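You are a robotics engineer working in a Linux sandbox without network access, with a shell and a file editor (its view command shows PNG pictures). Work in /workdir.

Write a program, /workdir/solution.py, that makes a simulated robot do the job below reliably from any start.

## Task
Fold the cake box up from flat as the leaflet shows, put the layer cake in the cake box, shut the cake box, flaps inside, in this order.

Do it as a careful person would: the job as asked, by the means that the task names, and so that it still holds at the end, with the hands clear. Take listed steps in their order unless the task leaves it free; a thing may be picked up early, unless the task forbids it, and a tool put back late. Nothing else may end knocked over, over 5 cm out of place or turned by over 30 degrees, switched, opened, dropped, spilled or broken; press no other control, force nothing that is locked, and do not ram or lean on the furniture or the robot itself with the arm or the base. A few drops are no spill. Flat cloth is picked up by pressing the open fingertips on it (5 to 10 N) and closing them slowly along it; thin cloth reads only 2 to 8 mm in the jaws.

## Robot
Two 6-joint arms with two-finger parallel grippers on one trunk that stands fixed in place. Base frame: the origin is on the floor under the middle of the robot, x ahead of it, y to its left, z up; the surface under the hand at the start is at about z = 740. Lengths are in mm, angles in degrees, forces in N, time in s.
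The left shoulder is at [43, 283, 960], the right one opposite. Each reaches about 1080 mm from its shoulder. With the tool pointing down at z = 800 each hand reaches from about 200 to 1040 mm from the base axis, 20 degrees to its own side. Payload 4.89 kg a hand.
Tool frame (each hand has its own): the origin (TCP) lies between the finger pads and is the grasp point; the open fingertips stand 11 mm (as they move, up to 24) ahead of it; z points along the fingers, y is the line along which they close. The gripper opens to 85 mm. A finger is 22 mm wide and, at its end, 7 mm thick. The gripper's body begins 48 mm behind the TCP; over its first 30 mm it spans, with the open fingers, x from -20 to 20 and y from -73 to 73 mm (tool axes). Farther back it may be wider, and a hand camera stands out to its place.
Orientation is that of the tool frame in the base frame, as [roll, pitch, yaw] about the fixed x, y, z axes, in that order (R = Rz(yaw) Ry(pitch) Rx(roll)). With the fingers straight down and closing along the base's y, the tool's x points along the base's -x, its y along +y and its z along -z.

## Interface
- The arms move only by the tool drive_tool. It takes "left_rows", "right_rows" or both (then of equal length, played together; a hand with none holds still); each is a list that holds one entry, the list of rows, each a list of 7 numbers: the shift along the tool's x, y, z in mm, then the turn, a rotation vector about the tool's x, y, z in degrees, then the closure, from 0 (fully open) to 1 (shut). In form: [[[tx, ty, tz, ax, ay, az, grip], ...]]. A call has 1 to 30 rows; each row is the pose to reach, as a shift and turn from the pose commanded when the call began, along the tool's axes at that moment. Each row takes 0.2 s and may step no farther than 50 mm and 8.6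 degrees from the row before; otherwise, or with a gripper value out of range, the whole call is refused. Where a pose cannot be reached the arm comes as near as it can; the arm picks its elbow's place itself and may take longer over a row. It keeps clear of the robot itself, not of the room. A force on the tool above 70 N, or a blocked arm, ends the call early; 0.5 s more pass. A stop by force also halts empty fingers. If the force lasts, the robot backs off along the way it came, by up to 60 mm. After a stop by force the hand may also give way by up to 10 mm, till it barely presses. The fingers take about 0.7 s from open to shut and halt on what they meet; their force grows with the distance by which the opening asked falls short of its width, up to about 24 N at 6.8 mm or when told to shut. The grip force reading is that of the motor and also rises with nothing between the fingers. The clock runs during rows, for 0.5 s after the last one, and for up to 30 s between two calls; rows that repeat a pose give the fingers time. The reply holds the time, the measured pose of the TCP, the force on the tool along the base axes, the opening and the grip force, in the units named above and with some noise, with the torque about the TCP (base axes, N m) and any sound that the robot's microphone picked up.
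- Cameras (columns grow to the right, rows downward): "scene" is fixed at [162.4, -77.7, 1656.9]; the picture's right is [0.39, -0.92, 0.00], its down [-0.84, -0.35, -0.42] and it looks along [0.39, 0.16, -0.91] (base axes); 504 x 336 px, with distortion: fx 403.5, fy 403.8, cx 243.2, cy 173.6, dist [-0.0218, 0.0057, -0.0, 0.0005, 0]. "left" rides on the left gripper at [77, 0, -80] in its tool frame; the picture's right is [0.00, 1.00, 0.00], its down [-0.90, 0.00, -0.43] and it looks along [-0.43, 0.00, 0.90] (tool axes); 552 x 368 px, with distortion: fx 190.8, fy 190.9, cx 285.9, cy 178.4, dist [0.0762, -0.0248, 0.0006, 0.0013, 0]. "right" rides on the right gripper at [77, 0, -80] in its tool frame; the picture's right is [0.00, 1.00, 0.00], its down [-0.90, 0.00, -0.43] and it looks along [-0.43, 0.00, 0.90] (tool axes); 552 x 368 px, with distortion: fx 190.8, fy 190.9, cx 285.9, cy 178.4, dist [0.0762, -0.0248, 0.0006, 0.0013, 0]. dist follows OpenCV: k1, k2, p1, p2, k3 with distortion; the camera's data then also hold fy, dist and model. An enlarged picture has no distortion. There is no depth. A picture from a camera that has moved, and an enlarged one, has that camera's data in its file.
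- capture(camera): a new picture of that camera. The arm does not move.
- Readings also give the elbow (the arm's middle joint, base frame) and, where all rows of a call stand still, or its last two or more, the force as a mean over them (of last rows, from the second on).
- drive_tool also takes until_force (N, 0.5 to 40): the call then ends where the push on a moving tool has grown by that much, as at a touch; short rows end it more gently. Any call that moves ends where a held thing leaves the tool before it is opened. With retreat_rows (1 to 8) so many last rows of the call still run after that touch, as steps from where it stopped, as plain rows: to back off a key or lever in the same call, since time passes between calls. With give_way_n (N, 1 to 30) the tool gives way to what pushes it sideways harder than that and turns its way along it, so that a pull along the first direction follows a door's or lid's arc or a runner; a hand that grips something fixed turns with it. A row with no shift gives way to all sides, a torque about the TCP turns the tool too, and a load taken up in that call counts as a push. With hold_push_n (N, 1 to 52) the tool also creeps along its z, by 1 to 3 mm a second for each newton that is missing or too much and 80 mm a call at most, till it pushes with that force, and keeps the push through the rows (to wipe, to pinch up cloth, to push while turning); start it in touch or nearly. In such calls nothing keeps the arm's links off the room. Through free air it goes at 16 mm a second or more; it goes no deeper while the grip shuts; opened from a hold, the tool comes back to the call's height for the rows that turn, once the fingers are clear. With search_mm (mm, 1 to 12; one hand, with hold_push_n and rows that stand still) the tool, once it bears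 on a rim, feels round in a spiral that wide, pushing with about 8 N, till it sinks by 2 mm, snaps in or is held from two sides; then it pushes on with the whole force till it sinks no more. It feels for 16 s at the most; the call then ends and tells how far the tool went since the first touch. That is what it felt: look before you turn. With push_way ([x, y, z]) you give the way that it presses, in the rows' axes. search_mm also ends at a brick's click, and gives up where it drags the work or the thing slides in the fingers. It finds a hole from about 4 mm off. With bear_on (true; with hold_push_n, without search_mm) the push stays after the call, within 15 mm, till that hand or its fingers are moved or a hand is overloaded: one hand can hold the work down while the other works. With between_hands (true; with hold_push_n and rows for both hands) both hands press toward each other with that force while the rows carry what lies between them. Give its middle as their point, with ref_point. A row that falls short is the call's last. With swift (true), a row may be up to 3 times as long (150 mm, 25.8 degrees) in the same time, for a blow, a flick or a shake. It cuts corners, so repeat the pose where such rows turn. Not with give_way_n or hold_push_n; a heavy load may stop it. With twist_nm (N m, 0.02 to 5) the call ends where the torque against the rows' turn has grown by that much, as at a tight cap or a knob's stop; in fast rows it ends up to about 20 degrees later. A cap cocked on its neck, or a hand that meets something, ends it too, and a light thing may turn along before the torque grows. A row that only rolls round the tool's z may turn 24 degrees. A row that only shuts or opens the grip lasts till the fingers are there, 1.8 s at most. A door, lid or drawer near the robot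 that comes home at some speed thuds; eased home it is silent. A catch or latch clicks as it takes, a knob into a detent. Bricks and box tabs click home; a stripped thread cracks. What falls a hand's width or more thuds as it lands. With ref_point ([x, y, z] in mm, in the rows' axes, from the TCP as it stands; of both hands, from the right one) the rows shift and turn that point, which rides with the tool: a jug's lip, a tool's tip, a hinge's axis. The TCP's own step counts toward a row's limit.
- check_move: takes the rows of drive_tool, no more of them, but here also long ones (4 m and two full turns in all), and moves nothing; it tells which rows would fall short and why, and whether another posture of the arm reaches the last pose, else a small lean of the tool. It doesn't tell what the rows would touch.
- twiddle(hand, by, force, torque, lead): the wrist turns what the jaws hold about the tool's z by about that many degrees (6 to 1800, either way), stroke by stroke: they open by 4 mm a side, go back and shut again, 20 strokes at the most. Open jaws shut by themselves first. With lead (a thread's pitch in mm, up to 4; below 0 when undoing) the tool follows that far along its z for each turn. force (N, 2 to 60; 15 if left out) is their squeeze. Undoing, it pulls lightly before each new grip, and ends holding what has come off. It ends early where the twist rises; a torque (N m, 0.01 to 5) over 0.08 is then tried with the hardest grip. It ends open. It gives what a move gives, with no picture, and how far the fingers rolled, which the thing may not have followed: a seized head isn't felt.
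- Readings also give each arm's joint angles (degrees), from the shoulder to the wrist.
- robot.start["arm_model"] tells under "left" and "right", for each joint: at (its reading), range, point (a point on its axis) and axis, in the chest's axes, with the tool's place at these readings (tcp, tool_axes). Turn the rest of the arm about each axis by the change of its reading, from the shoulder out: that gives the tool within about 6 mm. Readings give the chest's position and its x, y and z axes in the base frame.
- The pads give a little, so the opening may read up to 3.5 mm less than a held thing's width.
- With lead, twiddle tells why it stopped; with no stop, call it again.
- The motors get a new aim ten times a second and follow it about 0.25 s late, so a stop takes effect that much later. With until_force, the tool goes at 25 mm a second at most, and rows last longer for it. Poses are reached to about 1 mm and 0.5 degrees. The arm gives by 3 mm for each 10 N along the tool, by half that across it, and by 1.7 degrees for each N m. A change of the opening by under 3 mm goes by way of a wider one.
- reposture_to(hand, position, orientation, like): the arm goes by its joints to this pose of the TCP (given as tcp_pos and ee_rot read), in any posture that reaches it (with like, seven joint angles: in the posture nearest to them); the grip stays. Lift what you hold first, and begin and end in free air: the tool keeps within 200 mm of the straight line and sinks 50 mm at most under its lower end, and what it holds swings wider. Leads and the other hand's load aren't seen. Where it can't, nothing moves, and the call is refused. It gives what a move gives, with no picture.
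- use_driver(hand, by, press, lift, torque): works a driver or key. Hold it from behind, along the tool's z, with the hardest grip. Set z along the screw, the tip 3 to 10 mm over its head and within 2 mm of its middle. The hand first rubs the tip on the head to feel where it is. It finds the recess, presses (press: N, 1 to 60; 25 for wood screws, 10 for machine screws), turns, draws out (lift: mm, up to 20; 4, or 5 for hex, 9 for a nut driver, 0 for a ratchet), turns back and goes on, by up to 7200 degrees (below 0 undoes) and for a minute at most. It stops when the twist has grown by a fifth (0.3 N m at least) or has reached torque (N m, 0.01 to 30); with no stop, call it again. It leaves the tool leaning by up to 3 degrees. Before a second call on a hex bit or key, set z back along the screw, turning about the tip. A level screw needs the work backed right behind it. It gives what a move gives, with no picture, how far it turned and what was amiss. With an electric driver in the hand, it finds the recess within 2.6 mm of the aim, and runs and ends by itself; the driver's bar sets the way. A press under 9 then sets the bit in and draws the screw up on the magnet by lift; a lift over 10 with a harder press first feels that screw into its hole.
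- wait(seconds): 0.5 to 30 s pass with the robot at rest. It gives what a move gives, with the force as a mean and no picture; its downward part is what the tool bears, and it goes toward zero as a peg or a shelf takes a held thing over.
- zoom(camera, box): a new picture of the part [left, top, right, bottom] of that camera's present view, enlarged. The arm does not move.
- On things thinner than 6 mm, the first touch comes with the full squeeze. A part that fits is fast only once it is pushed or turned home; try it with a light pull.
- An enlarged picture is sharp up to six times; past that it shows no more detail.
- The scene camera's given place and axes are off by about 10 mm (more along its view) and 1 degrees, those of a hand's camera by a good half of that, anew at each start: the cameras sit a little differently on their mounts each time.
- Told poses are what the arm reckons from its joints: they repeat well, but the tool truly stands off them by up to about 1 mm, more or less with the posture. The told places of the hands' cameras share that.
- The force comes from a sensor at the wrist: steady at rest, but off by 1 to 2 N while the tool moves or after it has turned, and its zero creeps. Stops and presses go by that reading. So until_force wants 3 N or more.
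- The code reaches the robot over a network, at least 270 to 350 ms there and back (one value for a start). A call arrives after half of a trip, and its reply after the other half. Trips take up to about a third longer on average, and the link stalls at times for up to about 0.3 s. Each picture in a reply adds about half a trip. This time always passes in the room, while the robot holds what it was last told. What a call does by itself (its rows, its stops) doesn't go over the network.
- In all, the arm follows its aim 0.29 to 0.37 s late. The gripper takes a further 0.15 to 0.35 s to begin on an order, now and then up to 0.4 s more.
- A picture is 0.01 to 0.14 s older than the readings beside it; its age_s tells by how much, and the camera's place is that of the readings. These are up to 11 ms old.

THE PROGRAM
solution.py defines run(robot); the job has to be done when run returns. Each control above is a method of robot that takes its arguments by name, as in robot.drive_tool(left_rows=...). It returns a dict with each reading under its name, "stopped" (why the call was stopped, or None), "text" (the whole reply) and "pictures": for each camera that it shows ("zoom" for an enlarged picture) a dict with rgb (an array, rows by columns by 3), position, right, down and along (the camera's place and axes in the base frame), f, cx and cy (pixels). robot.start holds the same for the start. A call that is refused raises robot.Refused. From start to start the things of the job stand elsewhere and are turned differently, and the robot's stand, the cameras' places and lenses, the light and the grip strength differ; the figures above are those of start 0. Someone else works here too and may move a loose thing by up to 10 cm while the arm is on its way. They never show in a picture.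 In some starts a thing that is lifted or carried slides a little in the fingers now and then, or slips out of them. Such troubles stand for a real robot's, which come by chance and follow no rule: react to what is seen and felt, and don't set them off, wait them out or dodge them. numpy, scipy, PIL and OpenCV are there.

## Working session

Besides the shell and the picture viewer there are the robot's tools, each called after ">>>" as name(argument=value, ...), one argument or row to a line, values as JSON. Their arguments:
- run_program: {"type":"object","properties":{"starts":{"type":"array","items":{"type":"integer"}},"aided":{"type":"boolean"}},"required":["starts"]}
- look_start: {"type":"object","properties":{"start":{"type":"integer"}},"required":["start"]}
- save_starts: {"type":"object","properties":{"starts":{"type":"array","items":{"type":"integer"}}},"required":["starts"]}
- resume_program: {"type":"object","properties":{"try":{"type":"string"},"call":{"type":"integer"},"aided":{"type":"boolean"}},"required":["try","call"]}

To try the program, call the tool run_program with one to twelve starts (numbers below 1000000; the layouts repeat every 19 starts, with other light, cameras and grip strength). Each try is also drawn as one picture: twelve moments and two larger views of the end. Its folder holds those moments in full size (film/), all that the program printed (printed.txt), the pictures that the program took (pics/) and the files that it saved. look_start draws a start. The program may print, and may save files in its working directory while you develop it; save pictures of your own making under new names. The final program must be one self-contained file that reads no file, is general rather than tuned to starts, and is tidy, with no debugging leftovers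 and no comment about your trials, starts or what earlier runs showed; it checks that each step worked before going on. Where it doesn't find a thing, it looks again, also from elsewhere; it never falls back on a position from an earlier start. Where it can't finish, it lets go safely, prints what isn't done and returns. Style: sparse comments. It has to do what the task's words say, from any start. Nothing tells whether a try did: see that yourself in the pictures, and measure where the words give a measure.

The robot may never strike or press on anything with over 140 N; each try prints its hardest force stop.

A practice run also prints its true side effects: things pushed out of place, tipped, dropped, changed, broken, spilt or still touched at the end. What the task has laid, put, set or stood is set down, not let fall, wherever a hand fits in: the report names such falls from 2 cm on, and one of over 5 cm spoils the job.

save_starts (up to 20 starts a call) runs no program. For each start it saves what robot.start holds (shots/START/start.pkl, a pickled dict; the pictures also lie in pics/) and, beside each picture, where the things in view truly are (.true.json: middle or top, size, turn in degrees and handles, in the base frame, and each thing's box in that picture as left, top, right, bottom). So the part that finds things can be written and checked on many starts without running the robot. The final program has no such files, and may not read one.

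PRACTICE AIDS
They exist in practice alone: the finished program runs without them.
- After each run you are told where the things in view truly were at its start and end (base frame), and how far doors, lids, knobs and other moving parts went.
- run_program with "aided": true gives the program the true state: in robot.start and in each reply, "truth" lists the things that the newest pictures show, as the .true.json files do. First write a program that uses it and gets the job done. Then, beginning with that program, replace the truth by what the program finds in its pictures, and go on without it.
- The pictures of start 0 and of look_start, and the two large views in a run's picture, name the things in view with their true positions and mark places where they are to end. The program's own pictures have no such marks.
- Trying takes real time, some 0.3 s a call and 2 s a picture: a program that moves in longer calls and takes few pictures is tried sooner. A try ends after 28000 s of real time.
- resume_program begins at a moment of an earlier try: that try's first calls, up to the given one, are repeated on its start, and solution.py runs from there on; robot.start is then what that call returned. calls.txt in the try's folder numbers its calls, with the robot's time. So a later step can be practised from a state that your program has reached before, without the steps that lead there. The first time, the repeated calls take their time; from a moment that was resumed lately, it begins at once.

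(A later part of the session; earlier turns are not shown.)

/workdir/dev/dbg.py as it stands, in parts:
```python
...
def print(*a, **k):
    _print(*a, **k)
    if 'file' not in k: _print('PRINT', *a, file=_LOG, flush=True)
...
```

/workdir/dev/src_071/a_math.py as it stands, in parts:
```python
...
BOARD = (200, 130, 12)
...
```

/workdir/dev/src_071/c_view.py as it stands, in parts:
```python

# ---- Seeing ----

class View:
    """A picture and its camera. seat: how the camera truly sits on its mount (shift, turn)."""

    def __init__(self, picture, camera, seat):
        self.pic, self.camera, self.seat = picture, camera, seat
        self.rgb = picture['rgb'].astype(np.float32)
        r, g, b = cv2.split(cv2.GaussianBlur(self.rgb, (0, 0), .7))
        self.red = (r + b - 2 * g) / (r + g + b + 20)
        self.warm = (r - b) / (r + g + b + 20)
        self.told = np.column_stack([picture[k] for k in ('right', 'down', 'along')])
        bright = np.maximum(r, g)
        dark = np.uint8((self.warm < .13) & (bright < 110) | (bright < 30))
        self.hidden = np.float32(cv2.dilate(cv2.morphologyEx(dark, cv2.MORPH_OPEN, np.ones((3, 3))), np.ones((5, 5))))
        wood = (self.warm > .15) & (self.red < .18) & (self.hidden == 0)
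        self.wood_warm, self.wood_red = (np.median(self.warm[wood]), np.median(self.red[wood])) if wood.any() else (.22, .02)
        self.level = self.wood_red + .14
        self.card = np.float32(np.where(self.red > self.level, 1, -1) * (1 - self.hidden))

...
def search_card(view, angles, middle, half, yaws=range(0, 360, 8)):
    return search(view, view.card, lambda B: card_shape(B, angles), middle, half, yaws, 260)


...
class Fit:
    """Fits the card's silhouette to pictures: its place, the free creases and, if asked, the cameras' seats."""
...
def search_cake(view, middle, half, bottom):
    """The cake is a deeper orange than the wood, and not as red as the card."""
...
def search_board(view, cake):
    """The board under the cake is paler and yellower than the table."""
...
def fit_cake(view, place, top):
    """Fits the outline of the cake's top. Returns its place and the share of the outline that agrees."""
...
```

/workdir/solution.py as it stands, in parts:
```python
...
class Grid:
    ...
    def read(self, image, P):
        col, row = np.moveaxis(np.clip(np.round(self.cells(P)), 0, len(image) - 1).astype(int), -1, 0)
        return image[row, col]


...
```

```bash
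cd /workdir; cat src/a_math.py | head -30; cat > dev/t20.py <<'E'
import json, sys, time
exec(open('/workdir/solution.py').read())
def load(d, n):
    p = json.load(open(f'{d}/pics/{n}.json'))
    p = {k: (np.array(v) if isinstance(v, list) else v) for k, v in p.items()}
    p['rgb'] = cv2.imread(f'{d}/pics/{n}.png')[..., ::-1].copy()
    return p
lin = lambda v: np.where(v > 10.3, ((v / 255 + .055) / 1.055) ** 2.4, v / 255 / 12.92)
srgb = lambda l: np.where(l > .0031308, 1.055 * np.maximum(l, 1e-9) ** (1 / 2.4) - .055, 12.92 * l) * 255
if __name__ == '__main__':
    d = 'runs/073_start2312'
    out = []
    for n in ('002_left', '006_left', '009_left'):
        rgb = load(d, n)['rgb']
        row = []
        for kind in ('g1', 'g1.6', 'nlm'):
            t = time.time()
            if kind[0] == 'g': sm = cv2.GaussianBlur(rgb.astype(np.float32), (0, 0), float(kind[1:]))
            else:
                sm = cv2.fastNlMeansDenoising(np.uint8(np.minimum(rgb.astype(int) * 4, 255)), None, 7, 5, 15).astype(np.float32) / 4
            L = lin(sm); gain = .4 / np.percentile(L.max(2), 85)
            print(n, kind, gain, time.time() - t)
            row.append(np.uint8(np.clip(srgb(L * gain), 0, 255)))
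        out.append(np.hstack(row))
    cv2.imwrite('dev/m2312b.png', np.vstack(out)[..., ::-1])
    im = load(d, '002_left')['rgb'].astype(np.float32)
    n = im - cv2.GaussianBlur(im, (0, 0), 3)
    p = n[60:140, 200:280].reshape(-1, 3); print(np.corrcoef(p.T), p.std(0), np.corrcoef(n[60:140, 200:280, 0].ravel(), n[60:140, 201:281, 0].ravel()))
E
python3 dev/t20.py
```

```text
"""Fold a cake box up from its flat blank, put the layer cake in it and shut it."""
import re
from contextlib import suppress
from itertools import chain, product

import cv2
import numpy as np
from scipy.optimize import least_squares
from scipy.spatial.transform import Rotation

HANDS = ('left', 'right')
TABLE = 740.0
CARD = 1.6
CAKE = (140, 52, 30)
BOARD = (200, 130, 12)
UP = np.array([0, 0, 1.0])


class Failed(Exception):
    pass


class OutOfReach(Failed):
    pass


def first(items):
    return items[0]


002_left g1 33.08123 0.014168739318847656
002_left g1.6 33.490025 0.012381315231323242
002_left nlm 32.55609 0.09074163436889648
006_left g1 34.103558 0.010701179504394531
006_left g1.6 34.50593 0.012290000915527344
006_left nlm 33.482353 0.08946752548217773
009_left g1 51.94592 0.010683774948120117
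009_left g1.6 52.575024 0.010629892349243164
009_left nlm 52.437443 0.09176898002624512
[[1.         0.7580044  0.75372399]
 [0.7580044  1.         0.7712119 ]
 [0.75372399 0.7712119  1.        ]] [2.051292  1.8619664 1.7325896] [[1.         0.40695305]
 [0.40695305 1.        ]]
```

View /workdir/dev/m2312b.png

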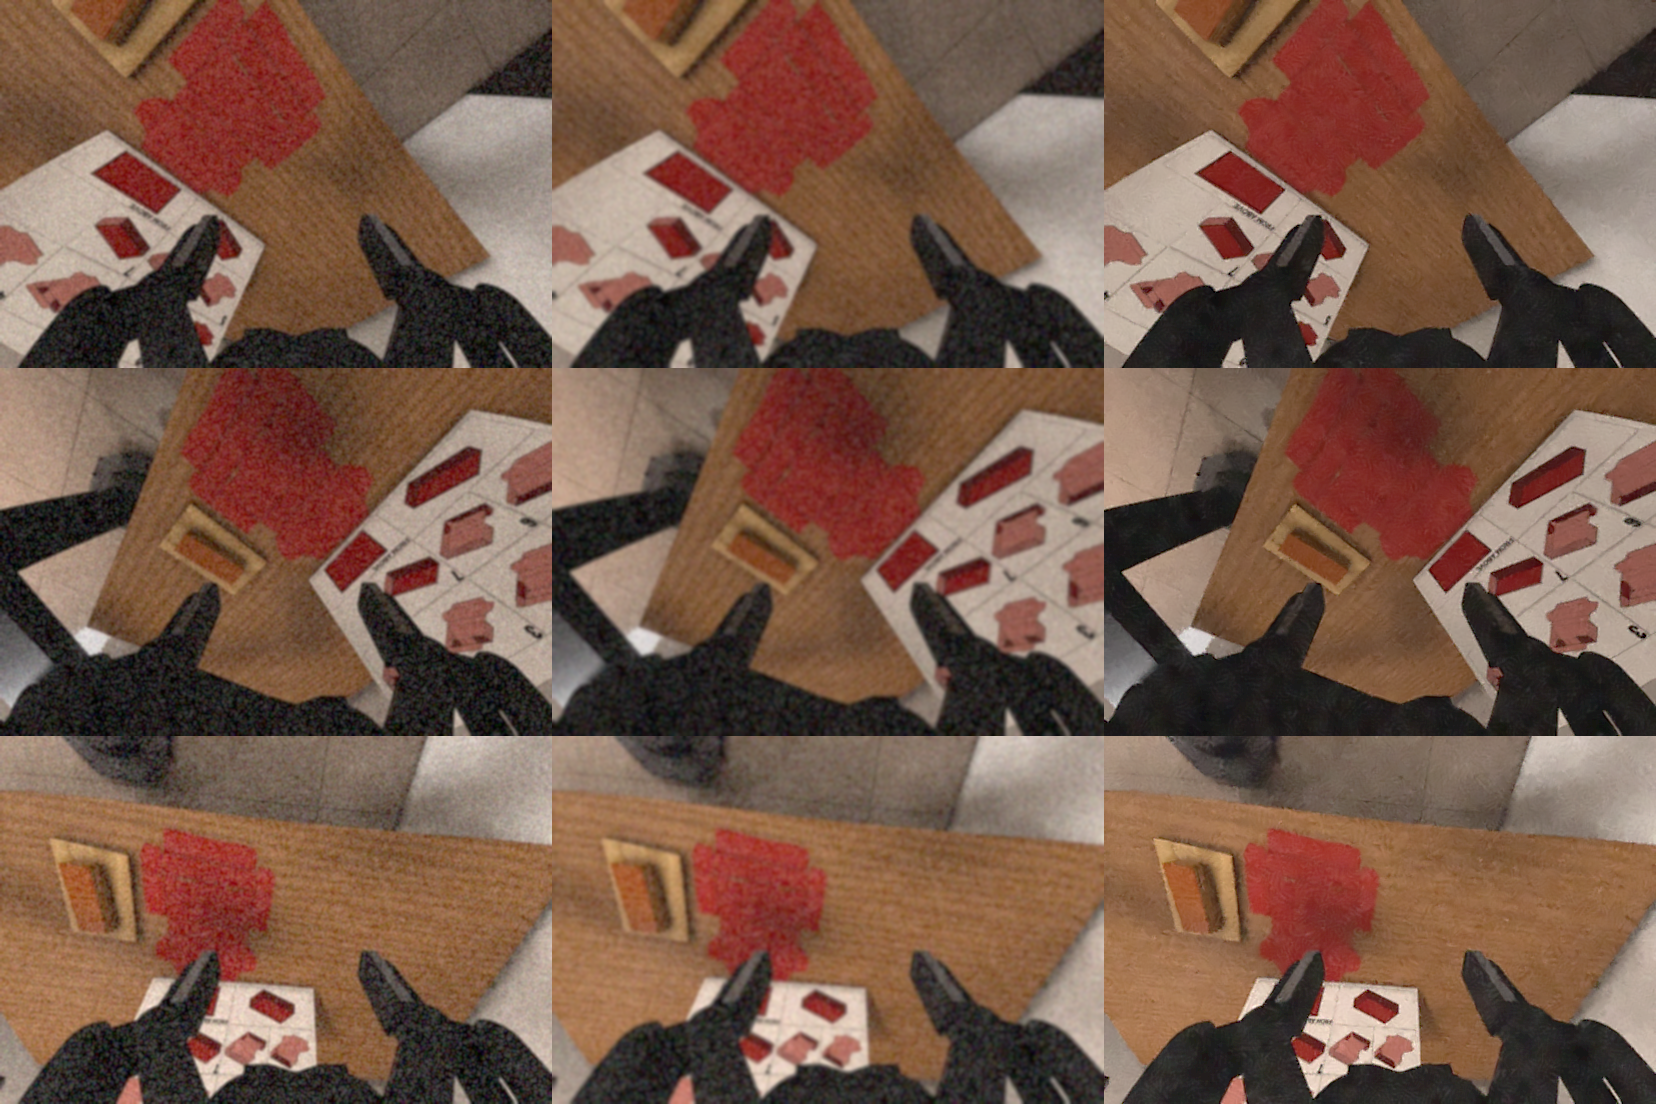

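```bash
cd /workdir; python3 - <<'E'
import glob,cv2,numpy as np
R=[]
for d in sorted(glob.glob('runs/073_start*')+glob.glob('runs/*_start72')+glob.glob('runs/067_start1172')+glob.glob('runs/*_start1143')):
    for c in ('left','right'):
        v=[np.percentile(cv2.imread(f).max(2),85) for f in sorted(glob.glob(f'{d}/pics/*_{c}.png'))]
        if v: print(d,c,len(v),int(min(v)),int(np.median(v)),int(max(v)))
E
cat dev/t11.py | head -40; cat dev/shove.py; cat dev/dbg.py | head -70
```

```text
runs/059_start1143 left 42 178 205 253
runs/059_start1143 right 42 177 204 238
runs/067_start1172 left 39 111 148 176
runs/067_start1172 right 36 134 148 184
runs/070_start72 left 38 151 167 181
runs/070_start72 right 36 92 103 117
runs/073_start2302 left 37 147 162 193
runs/073_start2302 right 37 142 160 180
runs/073_start2303 left 40 169 189 229
runs/073_start2303 right 40 186 214 249
runs/073_start2305 left 38 125 139 159
runs/073_start2305 right 36 139 159 195
runs/073_start2307 left 37 139 155 189
runs/073_start2307 right 37 134 155 189
runs/073_start2308 left 43 128 150 175
runs/073_start2308 right 40 142 184 216
runs/073_start2309 left 38 130 156 188
runs/073_start2309 right 36 159 187 215
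runs/073_start2312 left 13 18 27 29
runs/073_start2312 right 13 174 192 243
runs/073_start2313 left 38 172 194 226
runs/073_start2313 right 36 159 174 216
runs/073_start2314 left 38 169 193 244
runs/073_start2314 right 36 133 149 179
runs/073_start2315 left 37 138 160 188
runs/073_start2315 right 37 141 179 208
runs/073_start2316 left 38 133 153 184
runs/073_start2316 right 36 139 176 211
runs/073_start2317 left 38 134 148 170
runs/073_start2317 right 36 133 159 182
import sys,pickle,cv2,numpy as np
exec(''.join(open(f'/workdir/src/{n}').read() for n in sorted(__import__('os').listdir('/workdir/src'))))
np.set_printoptions(precision=1,suppress=True)
def load(run): return pickle.load(open(f'/workdir/runs/{run}/shots.pkl','rb'))
def view(s): return View({**s['pic'],'rgb':cv2.imdecode(s['pic']['rgb'],1)},s['camera'],s['seat'])
def draw(views,place,angles,out='pics/m.png'):
    ims=[]
    for v in views:
        im=cv2.resize(np.uint8(v.rgb[...,::-1]),None,fx=2,fy=2)
        for P in card_shape(on_table(*place),angles): cv2.polylines(im,[np.int32(v.project(P)*2+.5)],True,(0,255,0),1)
        cardim=cv2.resize(np.uint8((v.card+1)*127),None,fx=2,fy=2)
        ims.append(np.hstack([im,cv2.cvtColor(cardim,cv2.COLOR_GRAY2BGR)]))
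    cv2.imwrite(out,cv2.resize(np.vstack(ims),None,fx=.6,fy=.6,interpolation=cv2.INTER_AREA))
if __name__=='__main__':
    S=load('066_start63'); ss=[s for s in S if s['n'] in (236,237)]; views=[view(s) for s in ss]
    st=pickle.load(open('runs/066_start63/state_237.pkl','rb'))
    draw(views,st['place'],st['angles'])
    e=Eyes.__new__(Eyes); e.angles=ss[0]['angles']; e.locked=True
    f=e.fit(views,ss[0]['place'],['flap']); print(f.place,f.share,f.angles.get('flap'))
    for v in views:
        sc,p=search_card(v,e.angles,ss[0]['place'],150,ss[0]['place'][2]+np.arange(-40,41,8)); f=e.fit(views,p,['flap',*e.loose()]); print(sc,p,f.place,f.share,f.angles.get('flap'))


# ---- disturbance test: the box is really slid away (or the belief is), and the job goes on from a stale belief ----
_REAL = ['fold_ear', 'hook_inner', 'raise_front', 'lock_front', 'crease_wing', 'crease_flap', 'put_cake', 'crease_lid']
_FAKE = ['first_side', 'slide', 'sight_cake', 'tuck_lid', 'push_home']
_PLAN = {}
def _disturb(name):
    def before(j, *a, **k):
        if not _PLAN:
            rng = _PLAN['rng'] = np.random.default_rng(int(j.robot.start['pictures']['scene']['rgb'].astype(int).sum()))
            _PLAN['todo'] = [*rng.choice(_REAL, 2, replace=False), *rng.choice(_FAKE, 2, replace=False)]
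            log('DISTURB plan', _PLAN['todo'])
        if name not in _PLAN['todo'] or _PLAN.get('busy'): return
        _PLAN['todo'].remove(name); rng = _PLAN['rng']
        def draw():
            a, r = rng.uniform(0, 360), rng.uniform(30, 100)
            return np.array([r * cosd(a), r * sind(a), rng.uniform(-15, 15)])
        if name == 'sight_cake':
            d = draw(); j.cake = j.cake + d
        elif name in _FAKE:
            d = draw(); j.place = j.place + d
        else:
            old = j.place.copy()
            for _ in range(200):
                d = draw(); B = on_table(*(old + d))
                if j.room.card_room(B, outline(j.angles)) > 12 and j.room.support(B, [MIDDLE]) > 70: break
            _PLAN['busy'] = True
            try:
                j.slide(old + d); j.look()
            except Failed as e:
                log('DISTURB could not', e); j.let_go(); j.look()
            _PLAN['busy'] = False
            d = j.place - old; j.place = old
        log('DISTURB', name, v3(d))
    return before
for _n in _REAL + _FAKE:
    wrap_method(Job, _n, before=_disturb(_n))


# ======== development add-on ========
import pickle, time, traceback, os
np.set_printoptions(precision=1, suppress=True, linewidth=170)
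_LOG = open('log.txt', 'w')
def log(*a): print(*a, file=_LOG, flush=True)
TRUE = {'right side': ('side', 1), 'left side': ('side', -1), 'right front ear': ('ear', 1), 'left front ear': ('ear', -1), 'front wall': 'front', 'wall top': 'ridge', 'inner wall': 'inner',
        'back wall': 'back', 'lid': 'lid', 'right lid wing': ('wing', 1), 'left lid wing': ('wing', -1), 'lid flap': 'flap'}
nm = lambda n: n if isinstance(n, str) else n[0][0] + '+-'[n[1] < 0]
v3 = lambda v: '[' + ' '.join(f'{x:.1f}' for x in v) + ']'


class Spy:
    def __init__(s, robot):
        s._r, s.n, s.t, s.things, s.start, s.Refused, s.hard = robot, 0, 0, {}, robot.start, robot.Refused, 0
        s.note(robot.start)

    def note(s, r):
        t = r.get('truth') or []
        if isinstance(t, dict): t = t.get('things', t)
        s.things.update({k['name'].replace('cake box ', ''): k for k in t})
        s.t = r.get('time_s', s.t)

    def __getattr__(s, name):
        def call(**kw):
            r = getattr(s._r, name)(**kw)
            s.n += 1; s.note(r)
            if r.get('stopped') and 'held thing' not in r['stopped']: log(f'      #{s.n} stop:', r['stopped'][:110] + (' || ' + r['text'].replace('\n', ' ')[:700] if 'limit' in r['stopped'] else ''))
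            for l in r.get('text', '').split('\n'):
                if any(w in l for w in ('click', 'thud', 'out of reach', 'fall short', 'crack')): log(f'      #{s.n} {name}:', l[:170])
            return r
        return call

    def place(s, name='cake box'):
        b = s.things.get(name)
        return b and np.array([*b['centre'][:2], b['yaw']])

    def angles(s):
        return {v: s.things[k]['now'] for k, v in TRUE.items() if k in s.things}

    def err(s, place, name='cake box'):
        t = s.place(name)
        if t is None: return ''
        d = turn(UP, -t[2]) @ [*(place - t)[:2], 0]
        return 'err' + v3([d[0], d[1], wrap(place[2] - t[2]) if name == 'cake box' else wrap(2 * (place[2] - t[2])) / 2])


def true_angles(spy, names=None):
    return ' '.join(f'{nm(n)}={a:.0f}' for n, a in spy.angles().items() if abs(a) >= .5 and (names is None or n in names))


def wrap_method(cls, name, after=None, before=None):
    plain = getattr(cls, name)
    def method(self, *a, **k):
        if before: before(self, *a, **k)
        try:
            r = plain(self, *a, **k)
        except Failed as e:
            if name in ('glance', 'catch', 'look'): log(f'    {name} FAILED #{self.robot.n}', e, f'share {FITS[-1].share:.2f}', self.robot.err(FITS[-1].place), 'was', self.robot.err(self.place), true_angles(self.robot))
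            raise
        if after: after(self, r, *a, **k)
        return r
    setattr(cls, name, method)


FITS, SHOTS = [], []
wrap_method(Fit, '__init__', after=lambda f, *a, **k: FITS.__setitem__(slice(None), FITS[-6:] + [f]))
wrap_method(Eyes, 'see', after=lambda j, v, c: SHOTS.append(dict(n=j.robot.n, camera=c, pic={**v.pic, 'rgb': cv2.imencode('.png', v.pic['rgb'])[1]}, seat=v.seat, place=j.place, angles=dict(j.angles), things=dict(j.robot.things), doing=getattr(j, 'doing', ''))))
STATE = ('seats', 'place', 'angles', 'locked', 'cake', 'lack')
```

```bash
cd /workdir; cp -r src dev/src_073; python3 - <<'E'
p='src/c_view.py'; s=open(p).read()
s=s.replace('''# ---- Seeing ----

''','''# ---- Seeing ----

def exposed(rgb):
    """The picture as it is or, if it came out dark, freed of grain and brightened (in linear light, which keeps the hues)."""
    top = max(np.percentile(rgb.max(2), 85), 4)
    if top > 100:
        return np.float32(rgb)
    stretched = cv2.convertScaleAbs(np.ascontiguousarray(rgb), alpha=128 / top)
    grain = np.median(np.abs(stretched - cv2.GaussianBlur(np.float32(stretched), (0, 0), 2)))
    clean = cv2.fastNlMeansDenoising(stretched, None, 1.6 * float(grain), 5, 15) * (top / 128)
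    levels = np.arange(256)
    light = np.where(levels > 10, ((levels / 255 + .055) / 1.055) ** 2.4, levels / 255 / 12.92)
    return np.float32(np.interp(np.interp(clean, levels, light) * light[165] / np.interp(top, levels, light), light, levels))


''',1)
s=s.replace("self.rgb = picture['rgb'].astype(np.float32)","self.rgb = exposed(picture['rgb'])")
open(p,'w').write(s)
E
dev/build.sh; cat > dev/t21.py <<'E'
import sys; sys.path.insert(0,'/workdir/dev')
from t20 import *
np.set_printoptions(precision=2,suppress=True)
d='runs/073_start2312'
names=sorted(n[:-4] for n in __import__('os').listdir(d+'/pics') if n.endswith('png') and not n.startswith('000'))
start=[View(load(d,'000_'+c),c,np.zeros(6)) for c in ('scene','left','right')]
for v in start: print(v.camera, search_card(v,{},(600,100),500), v.wood_warm, v.wood_red)
place=max((search_card(v,{},(600,100),500) for v in start),key=first)[1]
for i in range(0,24,6):
    t=time.time(); views=[View(load(d,n),n[4:],np.zeros(6)) for n in names[i:i+6]]; t=time.time()-t
    sc,p=search_card(views[2],{},place,120,place[2]+np.arange(-24,25,4))
    f=Fit(views,p,{},calibrate=True); print(round(t,2),round(sc,2),p,f.place,round(f.share,2),round(f.bias,2),f.seats)
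    for v in views:
        sc,p=search_cake(v,(600,0),500,BOARD[2]); print('   ',v.camera,round(sc,2),*fit_cake(v,p,42),search_board(v,p)[1]) if i==0 else 0
    if i==0:
        out=[np.hstack([np.uint8(v.rgb),cv2.cvtColor(np.uint8((v.card+1)*127),cv2.COLOR_GRAY2RGB),cv2.cvtColor(np.uint8(np.clip(v.red*400+40,0,255)),cv2.COLOR_GRAY2RGB)]) for v in views[::2]]
        cv2.imwrite('dev/m2312c.png',np.vstack(out)[...,::-1])
E
python3 dev/t21.py
```

```text
scene (0.9137167930603027, array([808.,  56., 216.])) 0.21730594 0.01783105
left (0.9020770788192749, array([780.,  68., 216.])) 0.23400111 0.026666634
right (0.6801942586898804, array([792.,  80., 216.])) 0.22384685 0.021684803
0.78 0.86 [776.  72. 220.] [778.76  71.01 219.07] 0.95 -0.13 {'left': array([-2.88,  1.87, -1.99,  0.25,  0.64,  0.1 ]), 'right': array([-2.15, -5.66,  1.93,  0.14, -0.34, -0.39])}
    left 0.31 [624.01 -77.66 128.97] 0.5873015873015873 [623.54 -81.38 127.  ]
    right 0.84 [625.49 -82.43 130.51] 0.9603174603174603 [623.08 -80.46 127.  ]
    left 0.83 [626.3  -76.42 129.96] 0.5555555555555556 [626.   -83.38 128.  ]
    right 0.84 [624.15 -82.03 131.08] 0.5634920634920635 [623.54 -80.46 127.  ]
    left 0.74 [624.59 -76.1  131.12] 0.7698412698412699 [625.54 -80.92 127.  ]
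    right 0.82 [626.86 -81.89 130.51] 0.8015873015873016 [623.54 -80.46 127.  ]
0.46 0.88 [776.  72. 220.] [778.67  70.98 219.11] 0.96 -0.12 {'left': array([-4.45,  1.97, -2.49,  0.24,  0.81,  0.15]), 'right': array([-1.93, -6.11,  1.96,  0.11, -0.37, -0.38])}
0.46 0.88 [776.  72. 220.] [779.08  71.12 219.05] 0.96 -0.12 {'left': array([-3.39,  1.22, -2.34,  0.12,  0.72,  0.12]), 'right': array([-2.19, -5.7 ,  1.67,  0.14, -0.38, -0.35])}
0.53 0.88 [776.  72. 220.] [778.88  70.94 219.03] 0.96 -0.13 {'left': array([-3.87,  0.51, -2.25,  0.03,  0.75,  0.08]), 'right': array([-1.98, -6.11,  1.91,  0.11, -0.37, -0.35])}
```

View /workdir/dev/m2312c.png

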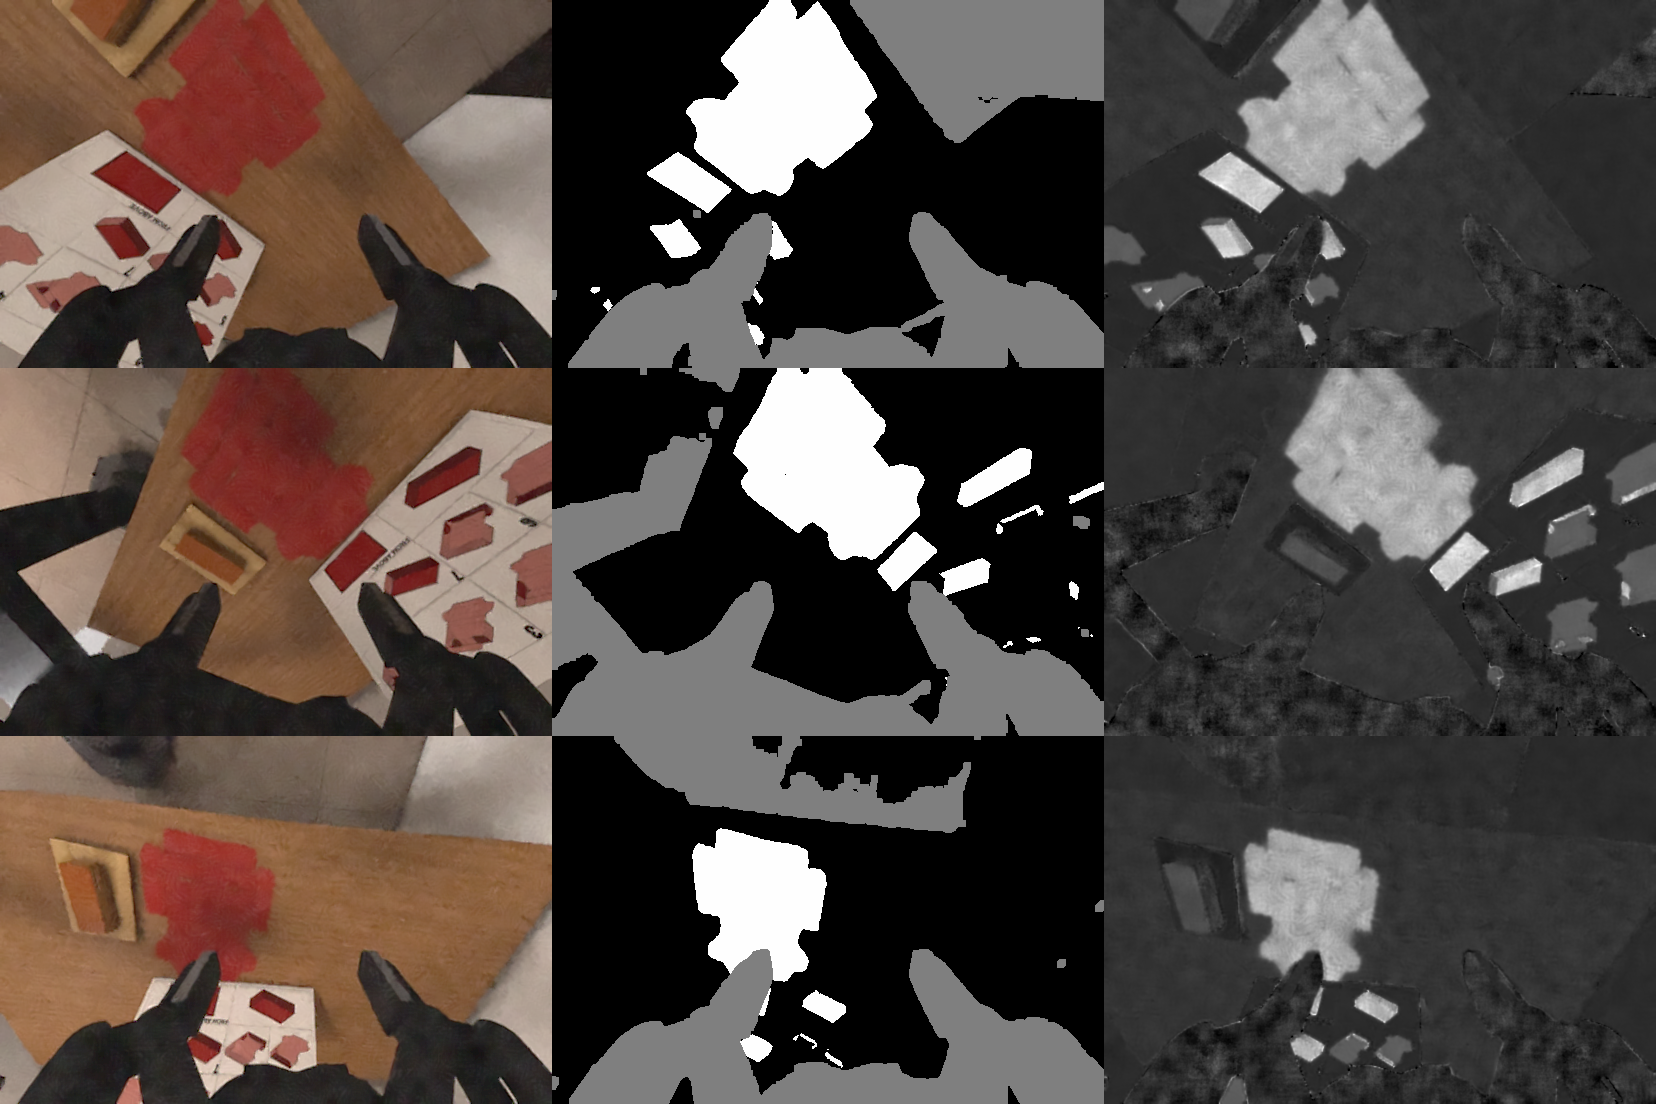

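>>> save_starts(
  starts=[5000,5001,5002,5003,5004,5005,5006,5007,5008,5009,5010,5011,5012,5013,5014,5015,5016,5017,5018,5019],
)

```text
shots/5000: start.pkl, pics/000_scene.true.json, pics/000_right.true.json, pics/000_left.true.json
shots/5001: start.pkl, pics/000_scene.true.json, pics/000_right.true.json, pics/000_left.true.json
shots/5002: start.pkl, pics/000_scene.true.json, pics/000_right.true.json, pics/000_left.true.json
shots/5003: start.pkl, pics/000_scene.true.json, pics/000_right.true.json, pics/000_left.true.json
shots/5004: start.pkl, pics/000_scene.true.json, pics/000_right.true.json, pics/000_left.true.json
shots/5005: start.pkl, pics/000_scene.true.json, pics/000_right.true.json, pics/000_left.true.json
shots/5006: start.pkl, pics/000_scene.true.json, pics/000_right.true.json, pics/000_left.true.json
shots/5007: start.pkl, pics/000_scene.true.json, pics/000_right.true.json, pics/000_left.true.json
shots/5008: start.pkl, pics/000_scene.true.json, pics/000_right.true.json, pics/000_left.true.json
shots/5009: start.pkl, pics/000_scene.true.json, pics/000_right.true.json, pics/000_left.true.json
shots/5010: start.pkl, pics/000_scene.true.json, pics/000_right.true.json, pics/000_left.true.json
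shots/5011: start.pkl, pics/000_scene.true.json, pics/000_right.true.json, pics/000_left.true.json
shots/5012: start.pkl, pics/000_scene.true.json, pics/000_right.true.json, pics/000_left.true.json
shots/5013: start.pkl, pics/000_scene.true.json, pics/000_right.true.json, pics/000_left.true.json
shots/5014: start.pkl, pics/000_scene.true.json, pics/000_right.true.json, pics/000_left.true.json
shots/5015: start.pkl, pics/000_scene.true.json, pics/000_right.true.json, pics/000_left.true.json
shots/5016: start.pkl, pics/000_scene.true.json, pics/000_right.true.json, pics/000_left.true.json
shots/5017: start.pkl, pics/000_scene.true.json, pics/000_right.true.json, pics/000_left.true.json
shots/5018: start.pkl, pics/000_scene.true.json, pics/000_right.true.json, pics/000_left.true.json
shots/5019: start.pkl, pics/000_scene.true.json, pics/000_right.true.json, pics/000_left.true.json
```

>>> save_starts(
  starts=[5020,5021,5022,5023,5024,5025,5026,5027,5028,5029,5030,5031,5032,5033,5034,5035,5036,5037,5038,5039],
)

```text
shots/5020: start.pkl, pics/000_scene.true.json, pics/000_right.true.json, pics/000_left.true.json
shots/5021: start.pkl, pics/000_scene.true.json, pics/000_right.true.json, pics/000_left.true.json
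shots/5022: start.pkl, pics/000_scene.true.json, pics/000_right.true.json, pics/000_left.true.json
shots/5023: start.pkl, pics/000_scene.true.json, pics/000_right.true.json, pics/000_left.true.json
shots/5024: start.pkl, pics/000_scene.true.json, pics/000_right.true.json, pics/000_left.true.json
shots/5025: start.pkl, pics/000_scene.true.json, pics/000_right.true.json, pics/000_left.true.json
shots/5026: start.pkl, pics/000_scene.true.json, pics/000_right.true.json, pics/000_left.true.json
shots/5027: start.pkl, pics/000_scene.true.json, pics/000_right.true.json, pics/000_left.true.json
shots/5028: start.pkl, pics/000_scene.true.json, pics/000_right.true.json, pics/000_left.true.json
shots/5029: start.pkl, pics/000_scene.true.json, pics/000_right.true.json, pics/000_left.true.json
shots/5030: start.pkl, pics/000_scene.true.json, pics/000_right.true.json, pics/000_left.true.json
shots/5031: start.pkl, pics/000_scene.true.json, pics/000_right.true.json, pics/000_left.true.json
shots/5032: start.pkl, pics/000_scene.true.json, pics/000_right.true.json, pics/000_left.true.json
shots/5033: start.pkl, pics/000_scene.true.json, pics/000_right.true.json, pics/000_left.true.json
shots/5034: start.pkl, pics/000_scene.true.json, pics/000_right.true.json, pics/000_left.true.json
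shots/5035: start.pkl, pics/000_scene.true.json, pics/000_right.true.json, pics/000_left.true.json
shots/5036: start.pkl, pics/000_scene.true.json, pics/000_right.true.json, pics/000_left.true.json
shots/5037: start.pkl, pics/000_scene.true.json, pics/000_right.true.json, pics/000_left.true.json
shots/5038: start.pkl, pics/000_scene.true.json, pics/000_right.true.json, pics/000_left.true.json
shots/5039: start.pkl, pics/000_scene.true.json, pics/000_right.true.json, pics/000_left.true.json
```

>>> save_starts(
  starts=[5040,5041,5042,5043,5044,5045,5046,5047,5048,5049,5050,5051,5052,5053,5054,5055,5056,5057,5058,5059],
)

```text
shots/5040: start.pkl, pics/000_scene.true.json, pics/000_right.true.json, pics/000_left.true.json
shots/5041: start.pkl, pics/000_scene.true.json, pics/000_right.true.json, pics/000_left.true.json
shots/5042: start.pkl, pics/000_scene.true.json, pics/000_right.true.json, pics/000_left.true.json
shots/5043: start.pkl, pics/000_scene.true.json, pics/000_right.true.json, pics/000_left.true.json
shots/5044: start.pkl, pics/000_scene.true.json, pics/000_right.true.json, pics/000_left.true.json
shots/5045: start.pkl, pics/000_scene.true.json, pics/000_right.true.json, pics/000_left.true.json
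shots/5046: start.pkl, pics/000_scene.true.json, pics/000_right.true.json, pics/000_left.true.json
shots/5047: start.pkl, pics/000_scene.true.json, pics/000_right.true.json, pics/000_left.true.json
shots/5048: start.pkl, pics/000_scene.true.json, pics/000_right.true.json, pics/000_left.true.json
shots/5049: start.pkl, pics/000_scene.true.json, pics/000_right.true.json, pics/000_left.true.json
shots/5050: start.pkl, pics/000_scene.true.json, pics/000_right.true.json, pics/000_left.true.json
shots/5051: start.pkl, pics/000_scene.true.json, pics/000_right.true.json, pics/000_left.true.json
shots/5052: start.pkl, pics/000_scene.true.json, pics/000_right.true.json, pics/000_left.true.json
shots/5053: start.pkl, pics/000_scene.true.json, pics/000_right.true.json, pics/000_left.true.json
shots/5054: start.pkl, pics/000_scene.true.json, pics/000_right.true.json, pics/000_left.true.json
shots/5055: start.pkl, pics/000_scene.true.json, pics/000_right.true.json, pics/000_left.true.json
shots/5056: start.pkl, pics/000_scene.true.json, pics/000_right.true.json, pics/000_left.true.json
shots/5057: start.pkl, pics/000_scene.true.json, pics/000_right.true.json, pics/000_left.true.json
shots/5058: start.pkl, pics/000_scene.true.json, pics/000_right.true.json, pics/000_left.true.json
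shots/5059: start.pkl, pics/000_scene.true.json, pics/000_right.true.json, pics/000_left.true.json
```

>>> save_starts(
  starts=[5060,5061,5062,5063,5064,5065,5066,5067,5068,5069,5070,5071,5072,5073,5074,5075,5076,5077,5078,5079],
)

```text
shots/5060: start.pkl, pics/000_scene.true.json, pics/000_right.true.json, pics/000_left.true.json
shots/5061: start.pkl, pics/000_scene.true.json, pics/000_right.true.json, pics/000_left.true.json
shots/5062: start.pkl, pics/000_scene.true.json, pics/000_right.true.json, pics/000_left.true.json
shots/5063: start.pkl, pics/000_scene.true.json, pics/000_right.true.json, pics/000_left.true.json
shots/5064: start.pkl, pics/000_scene.true.json, pics/000_right.true.json, pics/000_left.true.json
shots/5065: start.pkl, pics/000_scene.true.json, pics/000_right.true.json, pics/000_left.true.json
shots/5066: start.pkl, pics/000_scene.true.json, pics/000_right.true.json, pics/000_left.true.json
shots/5067: start.pkl, pics/000_scene.true.json, pics/000_right.true.json, pics/000_left.true.json
shots/5068: start.pkl, pics/000_scene.true.json, pics/000_right.true.json, pics/000_left.true.json
shots/5069: start.pkl, pics/000_scene.true.json, pics/000_right.true.json, pics/000_left.true.json
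shots/5070: start.pkl, pics/000_scene.true.json, pics/000_right.true.json, pics/000_left.true.json
shots/5071: start.pkl, pics/000_scene.true.json, pics/000_right.true.json, pics/000_left.true.json
shots/5072: start.pkl, pics/000_scene.true.json, pics/000_right.true.json, pics/000_left.true.json
shots/5073: start.pkl, pics/000_scene.true.json, pics/000_right.true.json, pics/000_left.true.json
shots/5074: start.pkl, pics/000_scene.true.json, pics/000_right.true.json, pics/000_left.true.json
shots/5075: start.pkl, pics/000_scene.true.json, pics/000_right.true.json, pics/000_left.true.json
shots/5076: start.pkl, pics/000_scene.true.json, pics/000_right.true.json, pics/000_left.true.json
shots/5077: start.pkl, pics/000_scene.true.json, pics/000_right.true.json, pics/000_left.true.json
shots/5078: start.pkl, pics/000_scene.true.json, pics/000_right.true.json, pics/000_left.true.json
shots/5079: start.pkl, pics/000_scene.true.json, pics/000_right.true.json, pics/000_left.true.json
```

>>> save_starts(
  starts=[5080,5081,5082,5083,5084,5085,5086,5087,5088,5089,5090,5091,5092,5093,5094,5095,5096,5097,5098,5099],
)

```text
shots/5080: start.pkl, pics/000_scene.true.json, pics/000_right.true.json, pics/000_left.true.json
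shots/5081: start.pkl, pics/000_scene.true.json, pics/000_right.true.json, pics/000_left.true.json
shots/5082: start.pkl, pics/000_scene.true.json, pics/000_right.true.json, pics/000_left.true.json
shots/5083: start.pkl, pics/000_scene.true.json, pics/000_right.true.json, pics/000_left.true.json
shots/5084: start.pkl, pics/000_scene.true.json, pics/000_right.true.json, pics/000_left.true.json
shots/5085: start.pkl, pics/000_scene.true.json, pics/000_right.true.json, pics/000_left.true.json
shots/5086: start.pkl, pics/000_scene.true.json, pics/000_right.true.json, pics/000_left.true.json
shots/5087: start.pkl, pics/000_scene.true.json, pics/000_right.true.json, pics/000_left.true.json
shots/5088: start.pkl, pics/000_scene.true.json, pics/000_right.true.json, pics/000_left.true.json
shots/5089: start.pkl, pics/000_scene.true.json, pics/000_right.true.json, pics/000_left.true.json
shots/5090: start.pkl, pics/000_scene.true.json, pics/000_right.true.json, pics/000_left.true.json
shots/5091: start.pkl, pics/000_scene.true.json, pics/000_right.true.json, pics/000_left.true.json
shots/5092: start.pkl, pics/000_scene.true.json, pics/000_right.true.json, pics/000_left.true.json
shots/5093: start.pkl, pics/000_scene.true.json, pics/000_right.true.json, pics/000_left.true.json
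shots/5094: start.pkl, pics/000_scene.true.json, pics/000_right.true.json, pics/000_left.true.json
shots/5095: start.pkl, pics/000_scene.true.json, pics/000_right.true.json, pics/000_left.true.json
shots/5096: start.pkl, pics/000_scene.true.json, pics/000_right.true.json, pics/000_left.true.json
shots/5097: start.pkl, pics/000_scene.true.json, pics/000_right.true.json, pics/000_left.true.json
shots/5098: start.pkl, pics/000_scene.true.json, pics/000_right.true.json, pics/000_left.true.json
shots/5099: start.pkl, pics/000_scene.true.json, pics/000_right.true.json, pics/000_left.true.json
```

>>> save_starts(
  starts=[5100,5101,5102,5103,5104,5105,5106,5107,5108,5109,5110,5111,5112,5113,5114,5115,5116,5117,5118,5119],
)

```text
shots/5100: start.pkl, pics/000_scene.true.json, pics/000_right.true.json, pics/000_left.true.json
shots/5101: start.pkl, pics/000_scene.true.json, pics/000_right.true.json, pics/000_left.true.json
shots/5102: start.pkl, pics/000_scene.true.json, pics/000_right.true.json, pics/000_left.true.json
shots/5103: start.pkl, pics/000_scene.true.json, pics/000_right.true.json, pics/000_left.true.json
shots/5104: start.pkl, pics/000_scene.true.json, pics/000_right.true.json, pics/000_left.true.json
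shots/5105: start.pkl, pics/000_scene.true.json, pics/000_right.true.json, pics/000_left.true.json
shots/5106: start.pkl, pics/000_scene.true.json, pics/000_right.true.json, pics/000_left.true.json
shots/5107: start.pkl, pics/000_scene.true.json, pics/000_right.true.json, pics/000_left.true.json
shots/5108: start.pkl, pics/000_scene.true.json, pics/000_right.true.json, pics/000_left.true.json
shots/5109: start.pkl, pics/000_scene.true.json, pics/000_right.true.json, pics/000_left.true.json
shots/5110: start.pkl, pics/000_scene.true.json, pics/000_right.true.json, pics/000_left.true.json
shots/5111: start.pkl, pics/000_scene.true.json, pics/000_right.true.json, pics/000_left.true.json
shots/5112: start.pkl, pics/000_scene.true.json, pics/000_right.true.json, pics/000_left.true.json
shots/5113: start.pkl, pics/000_scene.true.json, pics/000_right.true.json, pics/000_left.true.json
shots/5114: start.pkl, pics/000_scene.true.json, pics/000_right.true.json, pics/000_left.true.json
shots/5115: start.pkl, pics/000_scene.true.json, pics/000_right.true.json, pics/000_left.true.json
shots/5116: start.pkl, pics/000_scene.true.json, pics/000_right.true.json, pics/000_left.true.json
shots/5117: start.pkl, pics/000_scene.true.json, pics/000_right.true.json, pics/000_left.true.json
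shots/5118: start.pkl, pics/000_scene.true.json, pics/000_right.true.json, pics/000_left.true.json
shots/5119: start.pkl, pics/000_scene.true.json, pics/000_right.true.json, pics/000_left.true.json
```

>>> save_starts(
  starts=[5120,5121,5122,5123,5124,5125,5126,5127,5128,5129,5130,5131,5132,5133,5134,5135,5136,5137,5138,5139],
)

```text
shots/5120: start.pkl, pics/000_scene.true.json, pics/000_right.true.json, pics/000_left.true.json
shots/5121: start.pkl, pics/000_scene.true.json, pics/000_right.true.json, pics/000_left.true.json
shots/5122: start.pkl, pics/000_scene.true.json, pics/000_right.true.json, pics/000_left.true.json
shots/5123: start.pkl, pics/000_scene.true.json, pics/000_right.true.json, pics/000_left.true.json
shots/5124: start.pkl, pics/000_scene.true.json, pics/000_right.true.json, pics/000_left.true.json
shots/5125: start.pkl, pics/000_scene.true.json, pics/000_right.true.json, pics/000_left.true.json
shots/5126: start.pkl, pics/000_scene.true.json, pics/000_right.true.json, pics/000_left.true.json
shots/5127: start.pkl, pics/000_scene.true.json, pics/000_right.true.json, pics/000_left.true.json
shots/5128: start.pkl, pics/000_scene.true.json, pics/000_right.true.json, pics/000_left.true.json
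shots/5129: start.pkl, pics/000_scene.true.json, pics/000_right.true.json, pics/000_left.true.json
shots/5130: start.pkl, pics/000_scene.true.json, pics/000_right.true.json, pics/000_left.true.json
shots/5131: start.pkl, pics/000_scene.true.json, pics/000_right.true.json, pics/000_left.true.json
shots/5132: start.pkl, pics/000_scene.true.json, pics/000_right.true.json, pics/000_left.true.json
shots/5133: start.pkl, pics/000_scene.true.json, pics/000_right.true.json, pics/000_left.true.json
shots/5134: start.pkl, pics/000_scene.true.json, pics/000_right.true.json, pics/000_left.true.json
shots/5135: start.pkl, pics/000_scene.true.json, pics/000_right.true.json, pics/000_left.true.json
shots/5136: start.pkl, pics/000_scene.true.json, pics/000_right.true.json, pics/000_left.true.json
shots/5137: start.pkl, pics/000_scene.true.json, pics/000_right.true.json, pics/000_left.true.json
shots/5138: start.pkl, pics/000_scene.true.json, pics/000_right.true.json, pics/000_left.true.json
shots/5139: start.pkl, pics/000_scene.true.json, pics/000_right.true.json, pics/000_left.true.json
```

>>> save_starts(
  starts=[5143,5162,5181,5200,5219,5238,5257,5276,5295,5314,5333,5352,5371,5390,5409,5428,5447,5466,5485,5504],
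)

```text
shots/5143: start.pkl, pics/000_scene.true.json, pics/000_right.true.json, pics/000_left.true.json
shots/5162: start.pkl, pics/000_scene.true.json, pics/000_right.true.json, pics/000_left.true.json
shots/5181: start.pkl, pics/000_scene.true.json, pics/000_right.true.json, pics/000_left.true.json
shots/5200: start.pkl, pics/000_scene.true.json, pics/000_right.true.json, pics/000_left.true.json
shots/5219: start.pkl, pics/000_scene.true.json, pics/000_right.true.json, pics/000_left.true.json
shots/5238: start.pkl, pics/000_scene.true.json, pics/000_right.true.json, pics/000_left.true.json
shots/5257: start.pkl, pics/000_scene.true.json, pics/000_right.true.json, pics/000_left.true.json
shots/5276: start.pkl, pics/000_scene.true.json, pics/000_right.true.json, pics/000_left.true.json
shots/5295: start.pkl, pics/000_scene.true.json, pics/000_right.true.json, pics/000_left.true.json
shots/5314: start.pkl, pics/000_scene.true.json, pics/000_right.true.json, pics/000_left.true.json
shots/5333: start.pkl, pics/000_scene.true.json, pics/000_right.true.json, pics/000_left.true.json
shots/5352: start.pkl, pics/000_scene.true.json, pics/000_right.true.json, pics/000_left.true.json
shots/5371: start.pkl, pics/000_scene.true.json, pics/000_right.true.json, pics/000_left.true.json
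shots/5390: start.pkl, pics/000_scene.true.json, pics/000_right.true.json, pics/000_left.true.json
shots/5409: start.pkl, pics/000_scene.true.json, pics/000_right.true.json, pics/000_left.true.json
shots/5428: start.pkl, pics/000_scene.true.json, pics/000_right.true.json, pics/000_left.true.json
shots/5447: start.pkl, pics/000_scene.true.json, pics/000_right.true.json, pics/000_left.true.json
shots/5466: start.pkl, pics/000_scene.true.json, pics/000_right.true.json, pics/000_left.true.json
shots/5485: start.pkl, pics/000_scene.true.json, pics/000_right.true.json, pics/000_left.true.json
shots/5504: start.pkl, pics/000_scene.true.json, pics/000_right.true.json, pics/000_left.true.json
```

```bash
cd /workdir; cat > dev/t22.py <<'E'
import sys,glob,os,pickle; sys.path.insert(0,'/workdir/dev')
from t20 import *
rows={}
for d in sorted(glob.glob('shots/5[0-9][0-9][0-9]')):
    s=int(d[6:]); P=pickle.load(open(d+'/start.pkl','rb'))['pictures']
    r=[]
    for c in ('scene','left','right'):
        im=P[c]['rgb']; g=im.astype(np.float32).mean(2); v=View(P[c],c,np.zeros(6))
        r.append((np.percentile(im.max(2),85),(im.max(2)>252).mean(),np.median(np.abs(g-cv2.GaussianBlur(g,(0,0),1))),v.wood_warm,v.wood_red))
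    rows[s]=r
A=np.array(list(rows.values())); S=list(rows); print(len(S))
for k,name in enumerate(('p85','clip','grain','wood_warm','wood_red')):
    for i,c in enumerate(('scene','left','right')):
        o=np.argsort(A[:,i,k]); f=lambda js:' '.join(f'{S[j]}({S[j]%19}):{A[j,i,k]:.3g}' for j in js)
        print(name,c,'low',f(o[:5]),'| high',f(o[-4:]))
E
python3 dev/t22.py
```

```text
160
p85 scene low 5012(15):124 5048(13):125 5109(17):132 5119(8):137 5219(13):137 | high 5006(9):210 5044(9):217 5121(10):219 5023(7):225
p85 left low 5029(13):124 5018(2):129 5276(13):135 5071(17):138 5117(6):144 | high 5052(17):213 5131(1):214 5126(15):219 5006(9):219
p85 right low 5090(17):127 5048(13):129 5088(15):129 5409(13):137 5238(13):137 | high 5125(14):227 5017(1):230 5026(10):245 5129(18):248
clip scene low 5000(3):0 5002(5):0 5007(10):0 5005(8):0 5012(15):0 | high 5058(4):0.0289 5024(8):0.0293 5133(3):0.0321 5023(7):0.0936
clip left low 5000(3):0 5002(5):0 5003(6):0 5004(7):0 5006(9):0 | high 5052(17):0.0633 5017(1):0.064 5127(16):0.0801 5114(3):0.0829
clip right low 5001(4):0 5002(5):0 5003(6):0 5004(7):0 5007(10):0 | high 5127(16):0.074 5017(1):0.0883 5026(10):0.101 5129(18):0.119
grain scene low 5084(11):0.545 5044(9):0.609 5083(10):0.63 5113(2):0.667 5127(16):0.671 | high 5010(13):1.64 5130(0):1.67 5019(3):1.68 5104(12):1.7
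grain left low 5390(13):0.468 5333(13):0.534 5110(18):0.535 5100(8):0.542 5040(5):0.546 | high 5466(13):1.46 5082(9):1.46 5143(13):1.47 5017(1):1.49
grain right low 5314(13):0.516 5088(15):0.519 5066(12):0.529 5009(12):0.53 5099(7):0.531 | high 5042(7):1.43 5133(3):1.44 5079(6):1.45 5466(13):1.5
wood_warm scene low 5219(13):0.177 5024(8):0.192 5061(7):0.197 5126(15):0.2 5053(18):0.201 | high 5000(3):0.262 5097(5):0.265 5092(0):0.265 5023(7):0.275
wood_warm left low 5112(1):0.165 5219(13):0.181 5238(13):0.184 5067(13):0.185 5090(17):0.195 | high 5013(16):0.272 5004(7):0.273 5084(11):0.277 5059(5):0.303
wood_warm right low 5088(15):0.177 5238(13):0.18 5024(8):0.18 5100(8):0.181 5123(12):0.194 | high 5068(14):0.267 5004(7):0.268 5120(9):0.269 5295(13):0.269
wood_red scene low 5136(6):-0.0142 5126(15):-0.00928 5053(18):-0.00876 5076(3):-0.0047 5123(12):-0.00467 | high 5125(14):0.0381 5130(0):0.0403 5034(18):0.0445 5023(7):0.0475
wood_red left low 5067(13):-0.0116 5123(12):-0.00844 5238(13):-0.00364 5101(9):-0.00245 5120(9):-0.00223 | high 5029(13):0.0421 5044(9):0.0445 5031(15):0.0458 5059(5):0.0667
wood_red right low 5088(15):-0.02 5126(15):-0.0122 5078(5):-0.0121 5123(12):-0.0114 5076(3):-0.00936 | high 5112(1):0.0314 5143(13):0.032 5105(13):0.0322 5504(13):0.0378
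```

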